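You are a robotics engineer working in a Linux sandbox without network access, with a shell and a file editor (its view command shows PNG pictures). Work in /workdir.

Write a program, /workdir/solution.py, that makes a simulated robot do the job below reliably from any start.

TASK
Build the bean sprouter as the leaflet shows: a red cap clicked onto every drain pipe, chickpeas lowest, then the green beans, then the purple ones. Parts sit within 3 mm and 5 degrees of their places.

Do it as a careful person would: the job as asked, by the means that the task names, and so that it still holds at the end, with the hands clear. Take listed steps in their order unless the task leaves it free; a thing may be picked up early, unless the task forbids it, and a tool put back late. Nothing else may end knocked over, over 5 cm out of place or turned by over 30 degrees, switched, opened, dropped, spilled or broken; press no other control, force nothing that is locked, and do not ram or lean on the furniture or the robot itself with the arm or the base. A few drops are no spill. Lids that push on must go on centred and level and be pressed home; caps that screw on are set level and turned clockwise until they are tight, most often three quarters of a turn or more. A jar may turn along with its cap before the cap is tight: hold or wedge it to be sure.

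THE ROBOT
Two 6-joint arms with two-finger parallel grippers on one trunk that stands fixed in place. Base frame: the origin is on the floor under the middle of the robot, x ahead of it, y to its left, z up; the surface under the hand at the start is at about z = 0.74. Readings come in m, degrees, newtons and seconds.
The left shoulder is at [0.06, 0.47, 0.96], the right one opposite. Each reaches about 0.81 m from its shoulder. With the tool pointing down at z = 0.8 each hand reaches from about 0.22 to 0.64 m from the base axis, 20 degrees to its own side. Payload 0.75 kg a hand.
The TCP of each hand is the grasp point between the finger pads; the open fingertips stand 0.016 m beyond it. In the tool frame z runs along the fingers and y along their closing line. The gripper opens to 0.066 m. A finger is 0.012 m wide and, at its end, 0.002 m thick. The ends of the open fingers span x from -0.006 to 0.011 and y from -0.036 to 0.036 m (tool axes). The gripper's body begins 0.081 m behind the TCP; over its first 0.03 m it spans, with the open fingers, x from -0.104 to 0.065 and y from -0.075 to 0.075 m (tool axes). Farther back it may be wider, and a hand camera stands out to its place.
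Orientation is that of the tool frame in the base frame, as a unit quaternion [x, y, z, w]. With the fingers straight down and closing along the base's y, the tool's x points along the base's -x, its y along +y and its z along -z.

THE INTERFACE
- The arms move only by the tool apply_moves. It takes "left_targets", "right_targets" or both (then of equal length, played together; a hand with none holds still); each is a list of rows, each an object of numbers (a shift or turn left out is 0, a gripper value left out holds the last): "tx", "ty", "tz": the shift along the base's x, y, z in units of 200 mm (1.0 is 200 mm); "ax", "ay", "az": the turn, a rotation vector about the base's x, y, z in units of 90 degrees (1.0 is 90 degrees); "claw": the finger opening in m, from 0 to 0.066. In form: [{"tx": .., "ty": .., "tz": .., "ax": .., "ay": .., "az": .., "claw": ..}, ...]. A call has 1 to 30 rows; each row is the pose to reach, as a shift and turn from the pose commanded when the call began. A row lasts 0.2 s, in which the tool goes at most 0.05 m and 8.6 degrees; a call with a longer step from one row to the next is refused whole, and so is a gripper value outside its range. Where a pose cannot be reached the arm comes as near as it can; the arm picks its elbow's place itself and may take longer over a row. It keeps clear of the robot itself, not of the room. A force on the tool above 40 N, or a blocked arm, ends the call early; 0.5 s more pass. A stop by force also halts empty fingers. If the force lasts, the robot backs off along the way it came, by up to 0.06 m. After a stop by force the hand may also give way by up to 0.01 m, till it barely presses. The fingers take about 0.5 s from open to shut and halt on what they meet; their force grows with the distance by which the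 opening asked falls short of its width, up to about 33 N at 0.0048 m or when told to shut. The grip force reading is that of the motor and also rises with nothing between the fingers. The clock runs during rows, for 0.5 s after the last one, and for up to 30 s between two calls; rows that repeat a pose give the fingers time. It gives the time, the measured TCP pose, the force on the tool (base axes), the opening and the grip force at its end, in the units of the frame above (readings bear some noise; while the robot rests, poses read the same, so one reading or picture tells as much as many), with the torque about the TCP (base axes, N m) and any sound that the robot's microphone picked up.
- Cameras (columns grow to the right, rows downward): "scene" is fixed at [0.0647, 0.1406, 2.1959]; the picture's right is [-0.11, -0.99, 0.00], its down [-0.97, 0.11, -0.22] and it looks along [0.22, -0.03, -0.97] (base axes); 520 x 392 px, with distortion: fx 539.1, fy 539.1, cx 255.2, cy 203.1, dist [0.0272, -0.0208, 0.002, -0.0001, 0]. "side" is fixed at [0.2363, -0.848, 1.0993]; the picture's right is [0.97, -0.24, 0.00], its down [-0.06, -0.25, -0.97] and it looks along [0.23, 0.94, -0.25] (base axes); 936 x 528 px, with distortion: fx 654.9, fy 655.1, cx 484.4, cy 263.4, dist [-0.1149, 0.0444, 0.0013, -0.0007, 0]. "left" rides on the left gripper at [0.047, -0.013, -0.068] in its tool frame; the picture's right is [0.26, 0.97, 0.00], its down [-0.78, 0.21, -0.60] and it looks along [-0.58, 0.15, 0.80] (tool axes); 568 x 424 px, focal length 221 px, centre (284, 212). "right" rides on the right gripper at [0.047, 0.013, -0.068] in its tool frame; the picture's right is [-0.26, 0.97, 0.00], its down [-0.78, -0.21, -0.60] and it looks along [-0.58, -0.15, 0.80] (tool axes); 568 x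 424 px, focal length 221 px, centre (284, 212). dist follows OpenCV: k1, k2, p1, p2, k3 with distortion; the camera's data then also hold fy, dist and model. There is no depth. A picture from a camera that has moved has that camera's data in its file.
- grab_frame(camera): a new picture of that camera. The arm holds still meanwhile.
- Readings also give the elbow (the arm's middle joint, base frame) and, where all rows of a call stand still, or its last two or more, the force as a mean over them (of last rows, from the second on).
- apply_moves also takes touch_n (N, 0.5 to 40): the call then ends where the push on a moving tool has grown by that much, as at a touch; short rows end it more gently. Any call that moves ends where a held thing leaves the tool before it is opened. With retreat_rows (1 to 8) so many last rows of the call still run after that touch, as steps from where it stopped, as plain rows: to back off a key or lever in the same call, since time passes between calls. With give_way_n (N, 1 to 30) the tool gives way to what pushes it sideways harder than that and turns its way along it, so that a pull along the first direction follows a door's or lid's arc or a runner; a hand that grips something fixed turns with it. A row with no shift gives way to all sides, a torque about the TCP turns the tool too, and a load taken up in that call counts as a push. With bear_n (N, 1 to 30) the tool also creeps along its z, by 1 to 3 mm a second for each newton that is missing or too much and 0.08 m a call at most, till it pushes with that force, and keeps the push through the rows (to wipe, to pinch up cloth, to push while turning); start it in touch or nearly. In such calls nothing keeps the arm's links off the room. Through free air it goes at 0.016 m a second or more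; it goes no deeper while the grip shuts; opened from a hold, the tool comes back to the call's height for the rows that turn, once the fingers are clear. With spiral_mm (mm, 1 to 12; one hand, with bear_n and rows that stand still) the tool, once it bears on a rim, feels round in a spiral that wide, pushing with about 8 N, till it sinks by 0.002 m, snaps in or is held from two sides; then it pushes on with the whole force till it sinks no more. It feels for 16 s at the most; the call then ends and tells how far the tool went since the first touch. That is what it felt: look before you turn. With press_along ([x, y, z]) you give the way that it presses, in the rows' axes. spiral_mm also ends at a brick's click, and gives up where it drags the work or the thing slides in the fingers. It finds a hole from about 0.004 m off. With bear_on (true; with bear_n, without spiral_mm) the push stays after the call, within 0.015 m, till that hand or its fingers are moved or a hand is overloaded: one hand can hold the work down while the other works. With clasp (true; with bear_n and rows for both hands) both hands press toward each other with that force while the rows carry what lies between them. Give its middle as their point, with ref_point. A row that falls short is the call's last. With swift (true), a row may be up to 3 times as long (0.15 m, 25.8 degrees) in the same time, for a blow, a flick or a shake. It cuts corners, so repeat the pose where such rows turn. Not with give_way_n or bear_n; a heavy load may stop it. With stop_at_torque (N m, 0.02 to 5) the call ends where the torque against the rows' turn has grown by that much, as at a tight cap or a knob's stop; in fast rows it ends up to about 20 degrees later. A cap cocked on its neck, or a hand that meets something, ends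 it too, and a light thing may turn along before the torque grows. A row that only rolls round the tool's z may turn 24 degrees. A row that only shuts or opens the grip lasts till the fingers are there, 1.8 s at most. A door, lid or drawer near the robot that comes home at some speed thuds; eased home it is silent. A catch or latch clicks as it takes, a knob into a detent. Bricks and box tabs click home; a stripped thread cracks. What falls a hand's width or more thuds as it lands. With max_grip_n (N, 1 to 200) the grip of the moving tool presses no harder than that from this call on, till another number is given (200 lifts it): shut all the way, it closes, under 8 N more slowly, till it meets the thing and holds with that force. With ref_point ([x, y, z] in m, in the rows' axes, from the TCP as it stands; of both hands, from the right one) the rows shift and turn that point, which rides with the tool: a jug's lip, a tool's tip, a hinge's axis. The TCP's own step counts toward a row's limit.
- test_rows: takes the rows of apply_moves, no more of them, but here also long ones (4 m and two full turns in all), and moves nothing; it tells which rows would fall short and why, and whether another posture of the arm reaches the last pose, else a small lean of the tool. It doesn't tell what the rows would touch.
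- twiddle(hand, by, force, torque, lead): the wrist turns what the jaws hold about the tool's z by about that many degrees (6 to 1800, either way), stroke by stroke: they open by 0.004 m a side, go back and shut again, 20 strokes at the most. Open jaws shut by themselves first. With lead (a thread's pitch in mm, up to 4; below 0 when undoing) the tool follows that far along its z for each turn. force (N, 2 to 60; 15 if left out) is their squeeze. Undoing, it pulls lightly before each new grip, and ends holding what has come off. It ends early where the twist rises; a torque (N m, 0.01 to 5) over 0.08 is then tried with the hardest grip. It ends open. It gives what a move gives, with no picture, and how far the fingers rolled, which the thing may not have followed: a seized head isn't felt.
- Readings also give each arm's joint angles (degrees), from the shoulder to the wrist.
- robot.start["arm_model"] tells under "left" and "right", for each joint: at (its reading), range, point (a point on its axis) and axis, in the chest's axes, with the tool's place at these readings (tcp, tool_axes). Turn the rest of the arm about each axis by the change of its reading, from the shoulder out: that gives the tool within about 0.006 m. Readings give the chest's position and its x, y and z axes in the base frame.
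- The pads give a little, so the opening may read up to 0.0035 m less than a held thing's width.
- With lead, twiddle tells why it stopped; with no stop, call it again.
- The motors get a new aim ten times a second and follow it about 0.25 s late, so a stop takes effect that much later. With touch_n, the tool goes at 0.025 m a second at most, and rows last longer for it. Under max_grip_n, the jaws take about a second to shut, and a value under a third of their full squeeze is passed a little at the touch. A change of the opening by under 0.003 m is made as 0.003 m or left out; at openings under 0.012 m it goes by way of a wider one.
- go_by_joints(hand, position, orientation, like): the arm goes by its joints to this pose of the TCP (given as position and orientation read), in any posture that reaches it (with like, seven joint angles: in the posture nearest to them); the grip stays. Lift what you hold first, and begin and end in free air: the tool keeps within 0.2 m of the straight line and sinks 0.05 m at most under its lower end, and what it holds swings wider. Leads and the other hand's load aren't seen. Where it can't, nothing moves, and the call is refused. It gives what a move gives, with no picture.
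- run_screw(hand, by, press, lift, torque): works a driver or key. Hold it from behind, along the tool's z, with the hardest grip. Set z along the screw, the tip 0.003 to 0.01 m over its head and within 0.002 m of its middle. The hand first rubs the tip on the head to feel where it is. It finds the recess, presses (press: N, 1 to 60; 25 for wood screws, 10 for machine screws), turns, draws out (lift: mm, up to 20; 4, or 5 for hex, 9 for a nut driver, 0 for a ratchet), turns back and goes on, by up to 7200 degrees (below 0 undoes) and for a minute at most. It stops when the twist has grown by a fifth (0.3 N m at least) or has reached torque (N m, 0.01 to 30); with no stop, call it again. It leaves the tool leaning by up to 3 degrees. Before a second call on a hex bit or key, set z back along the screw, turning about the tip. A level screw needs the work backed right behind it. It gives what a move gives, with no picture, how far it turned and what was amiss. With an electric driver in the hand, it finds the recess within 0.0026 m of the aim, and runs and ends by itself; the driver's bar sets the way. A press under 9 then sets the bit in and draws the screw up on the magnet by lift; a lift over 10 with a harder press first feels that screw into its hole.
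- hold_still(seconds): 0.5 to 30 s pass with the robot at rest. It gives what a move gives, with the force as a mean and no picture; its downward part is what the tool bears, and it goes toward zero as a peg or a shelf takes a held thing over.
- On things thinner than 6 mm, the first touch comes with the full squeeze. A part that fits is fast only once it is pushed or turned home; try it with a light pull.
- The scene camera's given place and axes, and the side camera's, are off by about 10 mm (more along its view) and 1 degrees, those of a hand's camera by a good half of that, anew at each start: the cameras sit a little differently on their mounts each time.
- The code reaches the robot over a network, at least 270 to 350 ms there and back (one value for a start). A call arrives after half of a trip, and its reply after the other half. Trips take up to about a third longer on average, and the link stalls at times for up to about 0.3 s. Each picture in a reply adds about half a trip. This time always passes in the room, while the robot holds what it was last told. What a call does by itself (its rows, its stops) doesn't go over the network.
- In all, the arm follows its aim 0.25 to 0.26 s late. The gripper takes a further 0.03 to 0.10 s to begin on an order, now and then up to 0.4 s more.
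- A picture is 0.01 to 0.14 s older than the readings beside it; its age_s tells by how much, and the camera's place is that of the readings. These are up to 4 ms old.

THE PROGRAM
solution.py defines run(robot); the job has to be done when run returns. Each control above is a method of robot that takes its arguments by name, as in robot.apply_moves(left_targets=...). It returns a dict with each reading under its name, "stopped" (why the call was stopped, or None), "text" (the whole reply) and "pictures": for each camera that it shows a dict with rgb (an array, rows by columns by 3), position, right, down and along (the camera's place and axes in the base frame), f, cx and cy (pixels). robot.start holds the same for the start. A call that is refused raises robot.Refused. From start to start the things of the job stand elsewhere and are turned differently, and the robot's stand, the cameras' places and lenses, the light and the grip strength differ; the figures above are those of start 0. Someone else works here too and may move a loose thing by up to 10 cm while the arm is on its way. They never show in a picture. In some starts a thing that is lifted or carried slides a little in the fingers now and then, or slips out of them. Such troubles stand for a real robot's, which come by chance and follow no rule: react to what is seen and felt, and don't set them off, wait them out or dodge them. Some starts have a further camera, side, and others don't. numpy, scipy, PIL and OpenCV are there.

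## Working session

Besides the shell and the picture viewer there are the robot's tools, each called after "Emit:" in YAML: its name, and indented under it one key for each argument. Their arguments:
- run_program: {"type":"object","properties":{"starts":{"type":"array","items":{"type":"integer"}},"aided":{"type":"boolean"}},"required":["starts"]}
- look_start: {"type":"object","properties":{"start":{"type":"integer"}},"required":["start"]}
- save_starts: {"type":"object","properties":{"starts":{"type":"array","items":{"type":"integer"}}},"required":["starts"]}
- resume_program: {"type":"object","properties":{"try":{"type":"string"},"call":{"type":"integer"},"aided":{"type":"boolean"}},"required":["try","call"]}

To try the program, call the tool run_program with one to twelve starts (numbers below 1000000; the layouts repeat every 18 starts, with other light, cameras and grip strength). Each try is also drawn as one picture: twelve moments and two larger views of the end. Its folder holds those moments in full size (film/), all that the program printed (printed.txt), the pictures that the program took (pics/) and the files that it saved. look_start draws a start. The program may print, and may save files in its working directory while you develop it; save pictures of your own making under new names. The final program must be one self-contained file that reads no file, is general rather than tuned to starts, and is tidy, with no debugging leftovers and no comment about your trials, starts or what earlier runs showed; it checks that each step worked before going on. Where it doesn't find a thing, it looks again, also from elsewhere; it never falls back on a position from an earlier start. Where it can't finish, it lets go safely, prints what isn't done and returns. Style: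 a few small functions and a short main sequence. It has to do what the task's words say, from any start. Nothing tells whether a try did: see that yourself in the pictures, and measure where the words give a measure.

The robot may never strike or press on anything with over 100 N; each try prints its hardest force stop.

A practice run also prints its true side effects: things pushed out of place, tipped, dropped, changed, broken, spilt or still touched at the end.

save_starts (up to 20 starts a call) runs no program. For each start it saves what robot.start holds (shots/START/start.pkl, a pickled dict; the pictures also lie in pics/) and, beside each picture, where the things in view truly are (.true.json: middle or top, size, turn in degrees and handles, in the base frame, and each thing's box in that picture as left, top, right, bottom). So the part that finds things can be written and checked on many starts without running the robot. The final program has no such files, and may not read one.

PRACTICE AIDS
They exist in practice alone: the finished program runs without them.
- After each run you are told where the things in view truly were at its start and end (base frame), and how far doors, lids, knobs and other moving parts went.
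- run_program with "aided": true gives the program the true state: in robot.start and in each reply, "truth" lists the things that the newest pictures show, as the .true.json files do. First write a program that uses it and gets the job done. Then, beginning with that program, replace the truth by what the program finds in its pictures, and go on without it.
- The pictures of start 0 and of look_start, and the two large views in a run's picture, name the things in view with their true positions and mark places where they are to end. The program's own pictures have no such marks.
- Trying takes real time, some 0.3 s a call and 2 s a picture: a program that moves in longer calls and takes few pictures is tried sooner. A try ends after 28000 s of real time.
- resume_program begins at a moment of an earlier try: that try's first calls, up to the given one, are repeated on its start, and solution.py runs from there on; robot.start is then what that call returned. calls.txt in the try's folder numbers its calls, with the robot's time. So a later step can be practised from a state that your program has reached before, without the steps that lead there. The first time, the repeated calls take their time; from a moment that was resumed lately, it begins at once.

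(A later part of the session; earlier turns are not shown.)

```bash
cd /workdir; cat src/e_arm.py src/f_plan.py
```

```text
# ---------------------------------------------------------------- the arms

UPPER, KINK, FOREARM, HAND = 0.30594, 11.31 * DEG, 0.3, 0.2
TIP, OPEN = 0.016, 0.066
LOWEST = np.array([-150, -98, 26, -170, 12, -170]) * DEG
HIGHEST = np.array([150, 66, 170, 170, 123, 170]) * DEG
STIFFNESS = np.array([5.5, 5.5, 5.5, 2.4, 2.4, 2.4]) / DEG


def forearm(heading, shoulder, elbow):
    """The wrist's pose from the shoulder, with x along the forearm."""
    return (spin(Z, heading) @ spin(Y, shoulder + KINK - np.pi / 2) @ shift(UPPER * X)
            @ spin(Y, elbow - KINK) @ shift(FOREARM * X))


def forward(joints):
    """Tool poses from the shoulder for joint angles."""
    heading, shoulder, elbow, roll, pitch, twist = np.moveaxis(joints, -1, 0)
    return (forearm(heading, shoulder, elbow) @ spin(X, roll) @ spin(Y, pitch) @ spin(X, twist)
            @ spin(Y, np.pi / 2) @ shift(HAND * Z))


def backward(pose):
    """Joint angles for tool poses from the shoulder; out of reach, the elbow passes its limit."""
    x, y, z = np.moveaxis(origin(pose) - HAND * pose[..., :3, 2], -1, 0)
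    bend = np.arccos(np.clip((x * x + y * y + z * z - UPPER ** 2 - FOREARM ** 2) / (2 * UPPER * FOREARM), -1, 0.98))
    shoulder = np.arctan2(np.hypot(x, y), z) - np.arctan2(FOREARM * np.sin(bend), UPPER + FOREARM * np.cos(bend))
    arm = np.arctan2(y, x), shoulder - KINK, bend + KINK
    m = np.swapaxes(forearm(*arm), -1, -2)[..., :3, :3] @ (pose @ spin(Y, -np.pi / 2))[..., :3, :3]
    return np.stack(arm + (np.arctan2(m[..., 1, 0], -m[..., 2, 0]), np.arccos(np.clip(m[..., 0, 0], -1, 1)),
                           np.arctan2(m[..., 0, 1], m[..., 0, 2])), -1)


def slack(joints):
    """How far the joints stay from their limits."""
    return np.minimum(joints - LOWEST, HIGHEST - joints).min(-1)


def softness(joints):
    """How far the joints sag below their commands, and how far friction holds them back."""
    load = 1.03 * np.sin(joints[..., 1:2] + KINK) + 0.85 * np.sin(joints[..., 1:2] + joints[..., 2:3])
    load = load * np.eye(6)[1]
    return (load + [0, 0, 0.35, 0, 0, 0]) * DEG, (0.48 * load + [0.11, 0.48, 0.36, 0.1, 0.2, 0.15]) * DEG


def between(start, end, count):
    """Poses on the straight way from one to another."""
    share = np.arange(1, count + 1)[:, None] / count
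    poses = turn(share * rotvec(end @ inv(start))) @ start
    poses[:, :3, 3] = origin(start) + share * (origin(end) - origin(start))
    return poses


class Arm:
    """One arm. Its `flaws` are the errors of its joints' zeros, camera mount and footing."""

    def __init__(self, robot, side):
        self.robot, self.side = robot, side
        self.sign = 1 if side == "left" else -1
        self.shoulder = np.round(robot.start["chest position"], 3) + robot.start["arm_model"][side]["point"][1]
        self.home = backward(shift([-0.04, -0.27 * self.sign, 0.09]) @ spin(Z, -95 * DEG * self.sign) @ spin(Y, np.pi))
        self.flaws, self.lag, self.doubt = np.zeros(15), np.zeros(6), 0.03
        self.claw, self.held, self.parked, self.snapped = OPEN, None, False, False
        self.read(robot.start)
        self.aim = self.joints.copy()
        picture = robot.start["pictures"][side]
        self.mount = inv(shift(self.shoulder) @ forward(self.joints)) @ camera_pose(picture)
        self.views = [View(picture, self.camera(self.joints))] * 2

    def read(self, reply):
        turned = turn(Rotation.from_quat(reply[self.side + "_orientation"]).as_rotvec())
        self.joints = backward(shift(reply[self.side + "_position"] - self.shoulder) @ turned)
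        self.width = reply[self.side + "_gripper_width"]
        self.reply = reply

    def tool(self, joints, flaws=None):
        flaws = self.flaws if flaws is None else flaws
        return shift(self.shoulder + flaws[12:]) @ forward(joints + flaws[:6])

    def lens(self, flaws):
        return shift(flaws[6:9]) @ self.mount @ turn(flaws[9:12])

    def camera(self, joints, flaws=None):
        return self.tool(joints, flaws) @ self.lens(self.flaws if flaws is None else flaws)

    def solve(self, pose):
        return backward(shift(-self.shoulder - self.flaws[12:]) @ pose) - self.flaws[:6]

    @property
    def pose(self):
        return self.tool(self.joints)

    def reach(self, points):
        """How far the points are from the shoulder, seen from above."""
        return norm((points - self.shoulder)[..., :2])

    def look(self):
        picture = self.robot.grab_frame(camera=self.side)["pictures"][self.side]
        view = View(picture, self.camera(self.joints), self.joints)
        if self.held or self.claw == OPEN:
            self.views[bool(self.held)] = view
        return view

    def play(self, aims, **options):
        """Commands the joint angles one after the other; tells whether nothing stopped the arm."""
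        rows = []
        for start, end in zip(np.r_[[self.aim], aims], aims):
            poses = forward(np.linspace(start, end, 11))
            steps = inv(poses[:-1]) @ poses[1:]
            count = int(10 * max(norm(origin(steps)).max() / (0.025 if self.held else 0.045), norm(rotvec(steps)).max() / (8 * DEG))) + 1
            rows.extend(np.linspace(start, end, count + 1)[1:])
        self.parked = False
        for batch in np.array_split(rows, len(rows) // 22 + 1):
            start, poses = forward(self.aim), forward(batch)
            moves = np.c_[(origin(poses) - origin(start)) / 0.2, rotvec(poses @ inv(start)) / (90 * DEG)]
            targets = [dict(zip(("tx", "ty", "tz", "ax", "ay", "az"), move), claw=float(self.claw))
                       for move in moves.tolist()]
            self.read(self.robot.apply_moves(**{self.side + "_targets": targets}, **options))
            self.snapped |= "snap" in str(self.reply.get("heard"))
            self.aim = self.joints.copy() if self.reply["stopped"] else batch[-1]
            if self.reply["stopped"]:
                return False
        return True

    def follow(self, path, learn=True):
        """Goes along a path of joint angles, leading each joint by what its friction holds back."""
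        sag, friction = softness(path)
        way = np.clip(np.diff(np.r_[[self.joints], path], axis=0) / (0.05 * DEG), -1, 1)
        aims = path - sag - self.lag
        led = aims + way * friction
        if not self.play(np.r_[led, [led[-1], led[-1], aims[-1]]]):
            raise Failed(f"the {self.side} arm was stopped: {self.reply['stopped']}")
        if learn:
            self.lag = self.lag + 0.5 * (self.joints - path[-1]) * (abs(way[-1]) == 1)

    def slide(self, goal, step=0.012, learn=True):
        """Goes straight to a pose."""
        way = inv(self.pose) @ goal
        count = int(max(norm(origin(way)) / step, norm(rotvec(way)) / (5 * DEG))) + 1
        path = self.solve(between(self.pose, goal, count))
        if slack(path).min() < min(slack(self.joints), 0) - 3 * DEG:
            raise Failed("the way is out of reach")
        self.follow(path, learn)

    def settle(self, goal, within):
        """Corrects the tool's pose until it rests near the goal; its height matters less."""
        for _ in range(5):
            miss = norm((origin(self.pose) - origin(goal)) * [1, 1, 0.6]), norm(rotvec(inv(goal) @ self.pose)) * 0.06
            if max(miss) < within:
                return
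            self.slide(goal)

    def press(self, goal, force):
        """Pushes straight down at a pose with about this force, then lets up."""
        joints = self.solve(goal)
        levers = (forward(joints + 1e-6 * np.eye(6)) - forward(joints))[:, 2, 3] / 1e-6
        sag, friction = softness(joints)
        lead = -levers * force / STIFFNESS - np.clip(levers / 0.05, -1, 1) * friction
        return self.play(joints - sag - self.lag + np.outer([0.3, 0.5, 0.7, 0.85, 1, 1, 1, 0.5, 0], lead))

    def grip(self, opening):
        self.claw = opening
        self.play(np.array([self.aim] * 4))

    def park(self):
        """Swings the empty hand back over the robot, out of the scene camera's view."""
        pose = forward(self.home)
        like = np.insert(self.home * [-self.sign, 1, 1, -self.sign, 1, -self.sign], 2, 0) / DEG
        self.read(self.robot.go_by_joints(
            hand=self.side, position=(self.shoulder + origin(pose)).tolist(),
            orientation=Rotation.from_matrix(pose[:3, :3]).as_quat().tolist(), like=like.tolist()))
        self.aim, self.lag, self.parked = self.home, np.zeros(6), True


# ---------------------------------------------------------------- planning

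LEAFLET, TRUNK = 0.67, (0.175, 0.84)
CLUTTER = BOARD + 0.044
LIFT = 0.06
WORST = 7.0
PEGS = np.array([[-0.145, 0.08, 0], [-0.145, -0.08, 0]])


def block(counts, near, far):
    """Points that fill a block between two rectangles (z, x0, x1, y0, y1), in mm."""
    u, v, w = (share.ravel() for share in np.meshgrid(*(np.linspace(0, 1, n) for n in counts)))
    z, x0, x1, y0, y1 = (np.array(near) + w[:, None] * np.subtract(far, near)).T
    return np.c_[x0 + u * (x1 - x0), y0 + v * (y1 - y0), z] * MM


FINGER = np.r_[block((3, 2, 10), (16, -6, 6, 0, 2), (-42, -27, 27, 0, 26)),
               block((3, 2, 2), (-57, -27, 27, 0, 30), (-72, -27, 27, 0, 30))]
BODY = np.r_[block((4, 8, 2), (-72, -22, 22, -75, 75), (-98, -33, 33, -75, 75)),
             block((2, 4, 2), (-70, 45, 65, -30, 30), (-95, 45, 65, -30, 30)),
             block((5, 3, 2), (-95, -105, -35, -22, 22), (-138, -112, -35, -22, 22)),
             block((3, 3, 4), (-125, -40, 40, -40, 40), (-235, -40, 40, -40, 40))]


def hand_points(opening, held=None):
    """The hand and what it holds as points in the tool frame, each with the room it needs."""
    finger = FINGER + opening / 2 * Y
    points = np.r_[finger, finger * [1, -1, 1], BODY]
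    room = np.interp(-points[:, 2], [-TIP, 0.07], [1 * MM, 8 * MM])
    if held:
        rim = held.outline(16)[0].reshape(-1, 3)
        return np.r_[points, rim], np.r_[room, np.full(len(rim), 5 * MM)]
    return points, room


def outside(board, points):
    """How far the points lie outside a board's outline, seen from above."""
    return (abs(carry(inv(board), points)[..., :2]) - BOARD_HALF).max(-1)


class Bench:
    """The arms, and what is known to stand on the table: boards, loose parts and the stack."""

    def __init__(self, robot):
        self.robot, self.arms = robot, [Arm(robot, "left"), Arm(robot, "right")]
        self.scene_flaws = np.zeros(6)
        self.boards, self.loose, self.stack = [], [], []

    @property
    def pegs(self):
        return np.concatenate([carry(board, PEGS) for board in self.boards]) * [1, 1, 0] + (BOARD + 4 * MM) * Z

    @property
    def bowl(self):
        """The uppermost bowl of the stack."""
        return [part for part in self.stack if part.kind in BOWLS][-1]

    def over_boards(self, points):
        return np.min([outside(board, points) for board in self.boards], 0)

    def level(self, points):
        return np.where(self.over_boards(points) < 0, BOARD, TABLE)

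    def levels(self, point):
        """The levels on which a small thing at the point may rest."""
        if self.stack and norm((point - self.bowl.foot)[:2]) < 52 * MM:
            return [self.bowl.foot[2] + 4 * MM]
        return [TABLE, BOARD] if abs(self.over_boards(point)) < 15 * MM else [self.level(point)]

    def likely(self, points):
        """How likely the job's things are at the points: on or between the boards, or not far off."""
        middle = shift(origin(np.mean(self.boards, 0)))
        away = np.minimum(self.over_boards(points), outside(middle, points)).clip(0)
        return np.exp(-(away / 0.15) ** 2 - ((points[..., 0] - middle[0, 3]).clip(0) / 0.23) ** 12)

    def behind_stack(self, view, points, room=0.03):
        """Whether the stack covers the points in a picture, or comes within some room of them."""
        covered = [norm((points - view.on_level(view.project(part.top), BOARD))[..., :2]) for part in self.stack]
        return np.min(covered + [norm(points) + 1], 0) < SHAPES["base"].radius * MM + room

    def gaps(self, points, skip=None, floor=TABLE):
        """The points' distances from the furniture (the first four rows) and from the parts near them."""
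        x, z = points[..., 0], points[..., 2]
        gaps = [z - floor, np.maximum(self.over_boards(points) - 3 * MM, z - BOARD),
                LEAFLET + (z - TABLE) / 2 - x, np.maximum(x - TRUNK[0], z - TRUNK[1])]
        for part in self.loose + self.stack:
            near = (z < part.top[2] + 0.06) & (abs(x - part.foot[0]) < 0.11) & (abs(points[..., 1] - part.foot[1]) < 0.11)
            if part is not skip and near.any():
                gaps.append(np.full_like(z, 0.1))
                gaps[-1][near] = part.distance(points[near])
        return np.array(gaps)

    def crowding(self, poses, hand, skip=None, floor=TABLE):
        """A cost for the hand coming close to things at each pose, endless where it touches."""
        gaps = (self.gaps(carry(poses, hand[0]), skip, floor) - hand[1]).min(-1)
        pegs = norm(carry(poses, hand[0][hand[0][:, 2] > 0])[:, :, None] - self.pegs).min((1, 2)) - 5 * MM
        return np.where(gaps.min(0) > 0, np.exp(-abs(np.r_[gaps[2:], [pegs]]) / (6 * MM)).sum(0), np.inf)


def strain(arm, poses, lift=LIFT):
    """A cost for the arm nearing its joints' limits at the poses or above them, endless beyond the limits."""
    room = np.minimum(slack(arm.solve(poses)), slack(arm.solve(shift(lift * Z) @ poses)))
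    return np.where(room > 0, np.exp(-abs(room) / (8 * DEG)), np.inf)


def choose(arm, bench, poses, costs, hand, skip=None, floor=TABLE, limit=WORST):
    """The least cost and its pose among those that the arm reaches from above, touching nothing."""
    lowest = (poses[:, 2, :3] @ hand[0].T - hand[1]).min(1) + poses[:, 2, 3]
    costs = costs + strain(arm, poses, LIFT * (floor == TABLE)) + 0.05 * norm(arm.solve(poses) - arm.joints)
    costs[lowest < np.maximum(floor, bench.level(origin(poses)))] = np.inf
    order, best = np.argsort(costs), (np.inf, None)
    for batch in np.array_split(order, len(order) // 20 + 1)[:60]:
        if costs[batch[0]] >= limit:
            break
        totals = costs[batch] + bench.crowding(poses[batch], hand, skip, floor)
        if totals.min() < limit:
            limit, _ = best = totals.min(), poses[batch[totals.argmin()]]
    return best


def swing_over(arm, bench, goal):
    """Swings the hand to the joint angles, as high over the things as the way needs."""
    points, room = hand_points(arm.claw, arm.held)
    ends = arm.tool(np.array([arm.joints, goal]))
    for rise in np.arange(0, 0.3, 0.02):
        high = shift(np.outer(ends[:, 2, 3].min() + rise - ends[:, 2, 3], Z).clip(0)) @ ends
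        high = arm.solve(high).clip(LOWEST, HIGHEST)
        gaps = bench.gaps(carry(arm.tool(np.linspace(*high, 30)), points), floor=CLUTTER) - room
        if np.delete(gaps, 2, 0).min() > arm.doubt:
            break
    path = np.r_[np.linspace(arm.joints, high[0], 3)[1:], np.linspace(high[1], goal, 3)]
    path = path[abs(np.diff(np.r_[[arm.joints], path], axis=0)).max(1) > 1e-6]
    if len(path):
        arm.follow(path)


def put_away(arm, bench):
    if not arm.parked:
        arm.claw = OPEN
        swing_over(arm, bench, arm.home)
        arm.park()


def travel(arm, bench, goal):
    """Takes the hand to a pose while the other arm is out of the way."""
    if goal is None:
        raise Failed(f"the {arm.side} arm has no way to get there")
    for other in bench.arms:
        if other is not arm:
            put_away(other, bench)
    swing_over(arm, bench, arm.solve(goal))


def downward(tilts):
    """Turns of the tool: fingers down, then tilted about their closing line."""
    return spin(Y, np.pi - np.array(tilts) * DEG)


LOOKS = product(ring(24), downward([-20, 0, 15, 30]))


def viewpoint(arm, bench, part, turns, costs, distance=0.16):
    """A pose with one of the given turns from which the hand's camera sees the part well."""
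    view, lens = arm.views[bool(arm.held)], arm.lens(arm.flaws)
    across = flat_grid((-0.9, -0.7), (0.91, 0.3), 0.15).reshape(-1, 3)
    spots = carry(lens, np.concatenate([unit(across + Z) * distance * more for more in (1, 1.25, 1.6)]))
    far = np.repeat([0, 0.3, 0.8], len(across)) + 0.3 * np.tile(norm(across + 0.3 * Y), 3)
    poses = product(shift(part.middle), turns, shift(-spots))
    costs = np.add.outer(costs, far).ravel()
    fine = slack(arm.solve(poses)) > 0
    poses, costs = poses[fine], costs[fine]
    if not len(poses):
        return None
    rim = part.outline(12)[0][:2].reshape(-1, 3)
    rim = part.middle + (rim - part.middle) * (1 + 10 / part.shape.radius)
    local = carry(inv(poses), rim)
    seen = view.sees(view.pixels(carry(inv(lens), local)))
    if arm.held:
        seen &= ~arm.held.hides(local, origin(lens))
    eyes = origin(poses @ lens)
    for other in bench.loose + bench.stack:
        if other is not part and norm(other.foot - part.foot) < 0.15:
            seen &= ~other.hides(part.top[None], eyes[:, None])
    slant = angle(eyes - part.middle, Z)
    costs = costs + 4 * (1 - seen.mean(1)) + (slant / (50 * DEG)) ** 4
    points, room = hand_points(arm.claw, arm.held)
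    return choose(arm, bench, poses, costs, (points, room + arm.doubt), floor=CLUTTER)[1]
```

```bash
cd /workdir; cat src/g_look.py src/h_hand.py src/i_task.py
```

```text
# ---------------------------------------------------------------- looking and calibrating

FLAWS = np.r_[[3 * DEG] * 6, [6 * MM] * 3, [0.6 * DEG] * 3, [10 * MM] * 3]
SCENE_FLAWS = np.r_[[12 * MM] * 3, [1 * DEG] * 3]
ATTITUDES = ((0, 0), (0, 25), (-80, 0), (80, 0), (40, 30), (-40, 30),
             (130, 15), (-130, 15), (0, -20), (0, 0), (60, 15), (-60, 15))
GOOD, FAIR = 0.45, 0.35


def displacement(flaws):
    return shift(flaws[:3]) @ turn(flaws[3:])


def scene_view(bench):
    for arm in bench.arms:
        put_away(arm, bench)
    picture = bench.robot.grab_frame(camera="scene")["pictures"]["scene"]
    return View(picture, camera_pose(picture) @ displacement(bench.scene_flaws)).balanced()


def sighting_misfit(arm, flaws, places, sightings):
    """How far the marks' places and upright axes are from where the arm saw them, in their usual errors."""
    marks, joints, ends = (np.array(column) for column in zip(*sightings))
    cameras = arm.camera(joints, flaws)
    middles, axes = np.einsum("nij,nkj->kni", cameras[:, :3, :3], ends)
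    off = np.c_[(middles + origin(cameras) - places[marks]) / (0.6 * MM), axes[:, :2] / (0.5 * DEG)]
    return off * 0.16 / norm(ends[:, :1])


def adjust(bench, scene, spotted, places, sightings):
    """Fits the flaws of both arms and of the scene camera to the sightings; gives the marks' places."""
    usual = np.r_[FLAWS, FLAWS, SCENE_FLAWS, [50 * MM, 50 * MM, 1.5 * MM] * len(places)]

    def unpack(values):
        left, right, camera, moves = np.split(values * usual, [15, 30, 36])
        return (left, right), camera, spotted + moves.reshape(-1, 3)

    def misfit(values):
        flaws, camera, places = unpack(values)
        offs = [scene.pixels(carry(inv(scene.pose @ displacement(camera)), places)) - scene.project(spotted)]
        offs += [sighting_misfit(arm, own, places, sightings[arm])
                 for arm, own in zip(bench.arms, flaws) if sightings[arm]]
        offs = [off / (1 + (off ** 2).mean(1, keepdims=True) / 4) ** 0.3 for off in offs]
        return np.concatenate([off.ravel() for off in offs] + [values])

    start = np.concatenate([arm.flaws for arm in bench.arms] + [bench.scene_flaws, (places - spotted).ravel()])
    flaws, bench.scene_flaws, places = unpack(least_squares(misfit, start / usual, ftol=1e-4).x)
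    bench.arms[0].flaws, bench.arms[1].flaws = flaws
    return places


def sight(arm, bench, mark, attitude, within):
    """Fits a mark from a pose near the given yaw and tilt; gives the fit in the camera's frame, or None."""
    ahead = mark.foot - arm.shoulder
    wanted = spin(Z, np.arctan2(ahead[1], ahead[0]) + attitude[0] * DEG) @ downward(attitude[1])
    goal = viewpoint(arm, bench, mark, LOOKS, 1.5 * norm(rotvec(LOOKS @ inv(wanted))), 0.17)
    if goal is None:
        return None
    travel(arm, bench, goal)
    view = arm.look()
    fit = find_round(view, mark, within, 6 * DEG)
    return fit.moved(inv(view.pose)) if fit.quality > GOOD else None


def calibrate(bench, scene):
    """Looks at the opaque round parts from many sides to learn where the hands truly are."""
    marks = [part for part in bench.loose if part.shape.tints]
    places = spotted = np.array([mark.middle for mark in marks])
    sightings = {arm: [] for arm in bench.arms}
    for arm, seen in sightings.items():
        near = np.argsort([arm.reach(mark.foot) - 0.2 * (mark.kind == "base") for mark in marks])[:3]
        for index, attitude in zip(np.resize(near, 30), ATTITUDES * 2):
            mark = marks[index].moved(shift(places[index] - spotted[index]))
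            fit = len(seen) < len(ATTITUDES) and sight(arm, bench, mark, attitude, 0.02 + 0.06 / (1 + len(seen)))
            if fit:
                seen.append((index, arm.joints, [fit.middle, fit.axis]))
                places = adjust(bench, scene, spotted, places, sightings)
        if len(seen) < 6:
            raise Failed(f"the {arm.side} camera does not make out the parts")
        arm.doubt = 0.012


def refit(arm, bench, part, within):
    """Fits the part in a new picture from where the hand is; tells whether it is there."""
    view = arm.look()
    if part.kind == "cap":
        fit = find_cap(view, part.middle, within + 10 * MM, bench.levels(part.middle))
    elif within > 0.01:
        fit = find_round(view, part, within, 7 * DEG)
    else:
        fit = fit_round(view, part, (within, 3 * MM, 3 * DEG))
    if fit is None or fit.quality < GOOD:
        return False
    part.foot, part.axis, part.quality = fit.foot, fit.axis, fit.quality
    return True


def locate(bench, part, within, arm=None):
    """Looks at the part with a hand's camera, if need be from several sides; tells whether it is there."""
    arm = arm or min(bench.arms, key=lambda arm: arm.reach(part.foot))
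    arm.claw, costs = OPEN, 0.3 * angle(LOOKS[:, :3, 2], -Z)
    for distance in (0.13, 0.16) if part.kind == "cap" else (0.16, 0.2):
        travel(arm, bench, viewpoint(arm, bench, part, LOOKS, costs, distance))
        if refit(arm, bench, part, within):
            return True
        costs = costs + (norm(rotvec(LOOKS @ inv(arm.pose))) < 60 * DEG)
    return False


# ---------------------------------------------------------------- picking and placing

@dataclass
class Grip:
    """Where a part is pinched (r, z), how far from the fingertips, and how thick it is there, in mm."""
    r: float
    z: float
    pad: float
    width: float
    play: float


WALL, HUB = Grip(54.5, 32, 12, 3, 24), Grip(0, 23, 6, 30, 14)
GRIPS = {"base": WALL, "tier": WALL, "tank": WALL, "chickpeas": HUB, "green beans": HUB, "purple beans": HUB,
         "lid": Grip(0, 29, 8, 26, 16), "cap": Grip(0, 16, 7, 18, 12)}


def grasps(part):
    """Sets of tool poses that hold the part in one way each, with that way's cost."""
    grip, frames = GRIPS[part.kind], part.frame @ ring(36)
    tilts = [0, 10, -10, 20, -20, 28, -28, 35, -35, 42, -42, 47]
    if part.kind == "cap" and part.lean > 30 * DEG:
        lying = part.lean < 150 * DEG
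        grip = Grip(0, 13, 4.5, 18, 12) if lying else Grip(0, 10, 6, 18, 12)
        upright = part.frame @ shift(grip.z * MM * Z) @ spin(Y, -part.lean)
        frames = upright @ ring(4 if lying else 24) @ shift(-grip.z * MM * Z)
    for tilt in tilts:
        hold = downward(tilt) @ shift((grip.pad * MM - TIP) * Z)
        for side in ring(2 if grip.r else 1):
            poses = frames @ shift(np.array([0, grip.r, grip.z]) * MM) @ side @ hold
            for same in poses[:, None] if len(poses) == 4 else [poses]:
                yield same, (tilt / 35) ** 2


def opening(held):
    """How far the fingers open for a part, given in the tool's frame; a cap may be pinched by its ends."""
    grip = GRIPS[held.kind]
    return (grip.width + grip.play + 6 * abs(held.axis[1])) * MM


def plan_landing(arm, bench, held, berths, costs, skip=None, limit=WORST):
    """The least cost and the tool's pose for setting a held part into one of the berths."""
    return choose(arm, bench, berths @ inv(held.frame), costs, hand_points(opening(held)), skip, limit=limit)


def plan_grasp(bench, part, berths, costs, limit=WORST):
    """The arm and its tool's pose for taking a part so that it can go into one of the berths."""
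    best = None, None
    for arm in sorted(bench.arms, key=lambda arm: arm.reach(part.foot)):
        for poses, cost in grasps(part) if arm.reach(part.foot) < 0.85 else ():
            held = part.moved(inv(poses[0]))
            cost, pose = choose(arm, bench, poses, cost, hand_points(opening(held)), part, limit=limit)
            if cost < limit:
                cost += plan_landing(arm, bench, held, berths, costs, part, limit - cost)[0]
            if cost < limit:
                limit, best = cost, (arm, pose)
    return best


def gripping(arm):
    return arm.held is not None and 0.2 * GRIPS[arm.held.kind].width < arm.width / MM < GRIPS[arm.held.kind].width + 9


def measure_held(arm, view, doubt):
    """Finds how the part sits in the fingers; gives it as it stands in the room."""
    guess = arm.held.moved(arm.pose)
    for spread in (doubt, 3 * doubt) if gripping(arm) else ():
        if guess.kind == "cap":
            fit = fit_cap(view, cap_edge(view, guess.middle), guess, np.r_[[spread] * 3, [spread / 0.02] * 2])[0]
        else:
            fit = fit_round(view, guess, (spread, spread, spread / 0.06))
        if fit.quality > FAIR:
            arm.held = fit.moved(inv(arm.pose))
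            return fit
    raise Failed(f"the {guess.kind} is not in the hand")


def pick(arm, bench, part, pose):
    """Checks from above that the part is still there, takes it with the tool at the pose and lifts it."""
    arm.claw, planned = OPEN, replace(part)
    travel(arm, bench, shift(LIFT * Z) @ pose)
    if not refit(arm, bench, part, 3 * MM) or angle(part.axis, planned.axis) > 20 * DEG:
        raise Failed(f"the {part.kind} has moved")
    arm.claw, pose = opening(planned.moved(inv(pose))), planned.onto(part) @ pose
    arm.slide(shift(0.02 * Z) @ pose)
    arm.settle(shift(0.02 * Z) @ pose, 2.5 * MM)
    arm.slide(pose, 6 * MM)
    if origin(arm.pose)[2] > origin(pose)[2] + 5 * MM:
        raise Failed(f"the fingers do not get down to the {part.kind}")
    arm.settle(pose, 1.5 * MM)
    arm.grip(0.0)
    arm.held = part.moved(inv(arm.pose))
    bench.loose.remove(part)
    arm.slide(shift(LIFT * Z) @ arm.pose)
    measure_held(arm, arm.look(), 3 * MM)


def hover(arm, bench, berths, costs, height):
    """Brings the held part to a height over one of the berths; gives the tool's pose for the berth."""
    pose = plan_landing(arm, bench, arm.held, berths, costs)[1]
    if pose is None:
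        raise Failed(f"no room to set the {arm.held.kind} down")
    berth = arm.held.moved(pose)
    travel(arm, bench, shift((height + 0.04) * Z) @ pose)
    arm.slide(shift((height + 0.012) * Z) @ pose)
    measure_held(arm, arm.look(), 1 * MM)
    pose = arm.held.moved(pose).onto(berth) @ pose
    arm.slide(shift(height * Z) @ pose)
    return pose


def release(arm, bench):
    """Opens the fingers and draws them up; gives the part where it should now be."""
    part, wide, arm.held = arm.held.moved(arm.pose), opening(arm.held), None
    bench.loose.append(part)
    arm.grip(wide)
    arm.slide(shift(LIFT * Z) @ arm.pose)
    return part


# ---------------------------------------------------------------- the job

STEPS = ["base", "tier", "cap", "chickpeas", "tier", "cap", "green beans",
         "tier", "cap", "purple beans", "tank", "cap", "lid"]
ON_RIM = {"base": 39, "tier": 37, "tank": 38}
INSIDE = {"cap": 4, "chickpeas": 9, "green beans": 9, "purple beans": 9}
ENTRY = {"base": 0, "cap": 15, "chickpeas": 19, "green beans": 19, "purple beans": 19}


def flat_spots(bench, part, room):
    """Places where the part stands flat on the table or a board, with some room around it."""
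    spots, radius = flat_grid((0.26, -0.5), (0.6, 0.5), 0.005).reshape(-1, 3), part.shape.radius * MM
    spots[:, 2] = bench.level(spots)
    near_edge = origin(np.mean(bench.boards, 0))[0] - BOARD_HALF[0]
    free = (abs(bench.over_boards(spots)) > radius + 0.015) & (spots[:, 0] > near_edge + radius - 0.025)
    free &= (norm(spots[:, None] - bench.pegs).min(1) > radius + 0.025) & (bench.likely(spots) > 0.95)
    for other in bench.loose + bench.stack:
        if other is not part:
            free &= norm((spots - other.middle)[:, :2]) > radius + other.shape.radius * MM + room
    return spots[free]


def seat_for(bench, part):
    """Where the part is to end: the base where both arms reach it best, the others on the stack."""
    if part.kind != "base":
        rise = INSIDE.get(part.kind, ON_RIM[bench.bowl.kind])
        return Part(part.kind, bench.bowl.foot + rise * MM * Z, Z)
    spots = np.r_[flat_spots(bench, part, 0.012), [part.foot]]
    spots = spots[spots[:, 2] < TABLE + 6 * MM]
    return Part("base", spots[np.max([arm.reach(spots) for arm in bench.arms], 0).argmin()], Z)


def seated(part, seat):
    across, along = norm((part.middle - seat.middle)[:2]), abs(part.middle - seat.middle)[2]
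    if part.kind == "base":
        return across < 0.02 and part.lean < 3 * DEG
    if part.kind == "cap":
        return across < 3 * MM and part.lean < 10 * DEG
    return across < 2.5 * MM and along < 3 * MM and part.lean < 2.2 * DEG


def resting(kind, leans):
    """Poses in which a part that leans by these angles hangs just over a spot."""
    shape, leans = SHAPES[kind], np.array(leans) * DEG
    heights = shape.height / 2 * abs(np.cos(leans)) + shape.radius * abs(np.sin(leans)) + 0.5
    return shift(np.outer(heights * MM, Z)) @ spin(Y, leans) @ shift(-shape.height / 2 * MM * Z)


def halfway_spots(bench, part, giver):
    """A few free spots, as poses, that suit the giving arm and the one that goes on to the stack; with costs."""
    goal = bench.stack[0].foot if bench.stack else part.foot * X
    taker = min(bench.arms, key=lambda arm: max(arm.reach(goal), 0.62) + 0.001 * (arm is not giver))
    spots = flat_spots(bench, part, 0.03)
    room = np.min([other.distance(spots) for other in bench.loose + bench.stack if other is not part], 0)
    costs = ((taker.reach(spots) - 0.42) / 0.2) ** 2 + (giver.reach(spots) / 0.6) ** 8 + np.exp(1.5 - room / 0.04)
    chosen = []
    for index in np.argsort(costs):
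        if len(chosen) < 6 and all(norm(spots[index] - spots[other]) > 0.05 for other in chosen):
            chosen.append(index)
    return product(shift(spots[chosen]), ring(24)), np.repeat(costs[chosen] - costs.min(), 24) / 2


def halfway_berths(bench, part, giver):
    """Sets of berths on the way to the stack, with costs: first standing, then (a cap) lying handily."""
    spots, costs = halfway_spots(bench, part, giver)
    leans = np.array([0, 8, 16] if part.kind == "cap" else [0])
    yield product(spots, resting(part.kind, leans), ring(2)), np.add.outer(costs, (leans / 14) ** 2).repeat(2)
    if part.kind == "cap":
        holds = product(spots, shift(0.022 * Z), [downward(40), spin(Z, np.pi) @ downward(-40)])
        ease = strain(giver, holds) + bench.crowding(holds, hand_points(0.03), part)
        costs, leans = costs + 2 * ease.reshape(-1, 2).min(1), np.array([90, 105, 120])
        berths = product(spots, spin(Z, np.pi), resting("cap", leans), ring(2))
        yield berths, np.add.outer(costs, ((leans - 90) / 25) ** 2).repeat(2)


def set_aside(arm, bench, berths, costs):
    pose = hover(arm, bench, berths, costs, 8 * MM)
    arm.slide(pose, 4 * MM, learn=False)
    return release(arm, bench)


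def relay(bench, part):
    """Moves the part to a free spot: a cap onto its mouth, or else so that it can be stood up next."""
    giver = min(bench.arms, key=lambda arm: arm.reach(part.foot))
    for berths, costs in halfway_berths(bench, part, giver):
        arm, pose = plan_grasp(bench, part, berths, costs)
        if arm:
            pick(arm, bench, part, pose)
            return arm, set_aside(arm, bench, berths, costs)
    raise Failed(f"no way to take the {part.kind}")


def sight_stack(arm, bench, seat):
    """Sees the held part and the stack's top in one picture, and puts the stack where it is seen."""
    bowl, pose = bench.bowl, plan_landing(arm, bench, arm.held, seat.frame @ ring(36), 0)[1]
    attitude = arm.pose if pose is None else pose
    turns = spin(Z, np.array([0, 15, -15, 30, -30]) * DEG) @ shift(-origin(attitude)) @ attitude
    travel(arm, bench, viewpoint(arm, bench, bowl, turns, np.array([0, 0.5, 0.5, 1, 1]), 0.17))
    view = arm.look()
    held = measure_held(arm, view, 1.5 * MM)
    for spread in (3 * MM, 8 * MM):
        fit = fit_round(view, bowl, (spread, 1.5 * MM, 1 * DEG), held)
        if fit.quality > FAIR:
            move = (fit.top - bowl.top) * [1, 1, 0]
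            for part in bench.stack + [seat]:
                part.foot = part.foot + move
            return
    raise Failed("the stack is not where it was")


def mount(arm, bench, seat):
    """Lowers the held part into its seat and lets go; a cap is pushed until it clicks."""
    if bench.stack:
        sight_stack(arm, bench, seat)
    height = (ENTRY.get(seat.kind, 7) + 3) * MM
    pose = hover(arm, bench, seat.frame @ ring(36), 0, height)
    arm.settle(shift(height * Z) @ pose, 0.8 * MM)
    arm.snapped = False
    arm.slide(pose, 3 * MM, learn=False)
    for force in (12, 18, 22) if seat.kind == "cap" else ():
        if not arm.snapped:
            arm.press(pose, force)
    return release(arm, bench)


def press_home(arm, bench, cap):
    """Presses on the cap's top with the shut fingers until it clicks."""
    tilts = np.array([0, 10, -10, 20, -20, 30, -30])
    tips = downward(tilts) @ shift(np.outer(np.sign(tilts) * -4 * MM, X) - TIP * Z)
    poses = product(shift(cap.top + 2 * MM * Z), ring(24), tips)
    pose = choose(arm, bench, poses, np.tile((tilts / 20) ** 2, 24), hand_points(0), cap)[1]
    arm.claw = 0.0
    travel(arm, bench, None if pose is None else shift(0.04 * Z) @ pose)
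    arm.settle(shift(6 * MM * Z) @ pose, 1 * MM)
    arm.slide(pose, 3 * MM, learn=False)
    for force in (25, 35, 45, 55):
        if not arm.snapped:
            arm.press(shift(-2 * MM * Z) @ pose, force)
    arm.slide(shift(LIFT * Z) @ arm.pose)


def install(bench, part):
    """Moves the part, by way of free spots where it must, until it is seen in its seat."""
    arm, seat = None, seat_for(bench, part)
    for _ in range(7):
        if seated(part, seat):
            break
        limit = WORST if part.kind != "cap" else 2 if part.lean < 10 * DEG else 0
        arm, pose = plan_grasp(bench, part, seat.frame @ ring(36), 0, limit)
        if arm:
            pick(arm, bench, part, pose)
            part = mount(arm, bench, seat)
            there = locate(bench, part, 4 * MM, arm) or locate(bench, part, 0.04, arm)
        else:
            arm, part = relay(bench, part)
            there = locate(bench, part, 0.04)
        if not there:
            raise Failed(f"the {part.kind} is not where it was set down")
    else:
        raise Failed(f"the {part.kind} does not sit in its place")
    if part.kind == "cap" and not (arm and arm.snapped):
        arm = min(bench.arms, key=lambda arm: arm.reach(part.foot))
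        arm.snapped = False
        press_home(arm, bench, part)
    bench.loose.remove(part)
    bench.stack.append(replace(seat, foot=np.r_[part.top[:2], TABLE]) if part.kind == "base" else seat)


def overviews(bench):
    """Pictures of the table: two from the scene camera, then some from high over each side."""
    yield from (scene_view(bench) for _ in range(2))
    for arm in bench.arms:
        for x in (0.3, 0.42):
            travel(arm, bench, shift([x, 0.27 * arm.sign, 1.03]) @ downward(0))
            yield arm.look()


def find(bench, kind, attempt):
    """A loose part of the kind, seen from close by; each attempt prefers another one."""
    for number, view in enumerate(overviews(bench)):
        spotted = spot_parts(view, bench, STEPS[len(bench.stack):] if view.joints is None else [kind])
        bench.loose = spotted if view.joints is None else bench.loose + spotted
        middle = origin(np.mean(bench.boards, 0))
        parts = sorted((part for part in spotted if part.kind == kind),
                       key=lambda part: norm(part.foot - middle) - part.quality)
        for part in np.roll(parts, -attempt)[:number + 1]:
            if locate(bench, part, 0.03):
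                return part
            bench.loose.remove(part)
    raise Failed(f"no {kind} is to be found")


def let_go(arm, bench):
    """After trouble: draws the hand up, sets down what it still holds and opens it."""
    with suppress(Failed):
        if arm.held and not gripping(arm):
            arm.held = None
        if not arm.held:
            arm.grip(min(arm.width + 0.012, OPEN))
        arm.slide(shift(0.04 * Z) @ arm.pose)
    if arm.held:
        with suppress(Failed):
            for berths, costs in halfway_berths(bench, arm.held.moved(arm.pose), arm):
                if arm.held and plan_landing(arm, bench, arm.held, berths, costs)[1] is not None:
                    set_aside(arm, bench, berths, costs)
    arm.held = None


def add(bench, kind):
    """Adds a part of the kind to the stack, starting over when something goes wrong."""
    for attempt in range(6):
        try:
            return install(bench, find(bench, kind, attempt))
        except Failed as trouble:
            print(f"{kind}: {trouble}")
            for arm in bench.arms:
                if not arm.parked:
                    let_go(arm, bench)
    raise Failed(f"the {kind} could not be put in")


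def get_ready(bench):
    for arm in bench.arms:
        arm.park()
    scene = scene_view(bench)
    bench.boards = list(find_boards(scene))
    bench.loose = spot_parts(scene, bench, STEPS)
    calibrate(bench, scene)
    scene.pose = scene.pose @ displacement(bench.scene_flaws)
    bench.boards = list(find_boards(scene))
    bench.loose = spot_parts(scene, bench, STEPS)


def run(robot):
    bench = Bench(robot)
    try:
        get_ready(bench)
        for kind in STEPS:
            add(bench, kind)
        for arm in bench.arms:
            put_away(arm, bench)
    except (Failed, robot.Refused) as trouble:
        print(f"Stopped, as {trouble}. Not done: {', '.join(STEPS[len(bench.stack):])}.")
```

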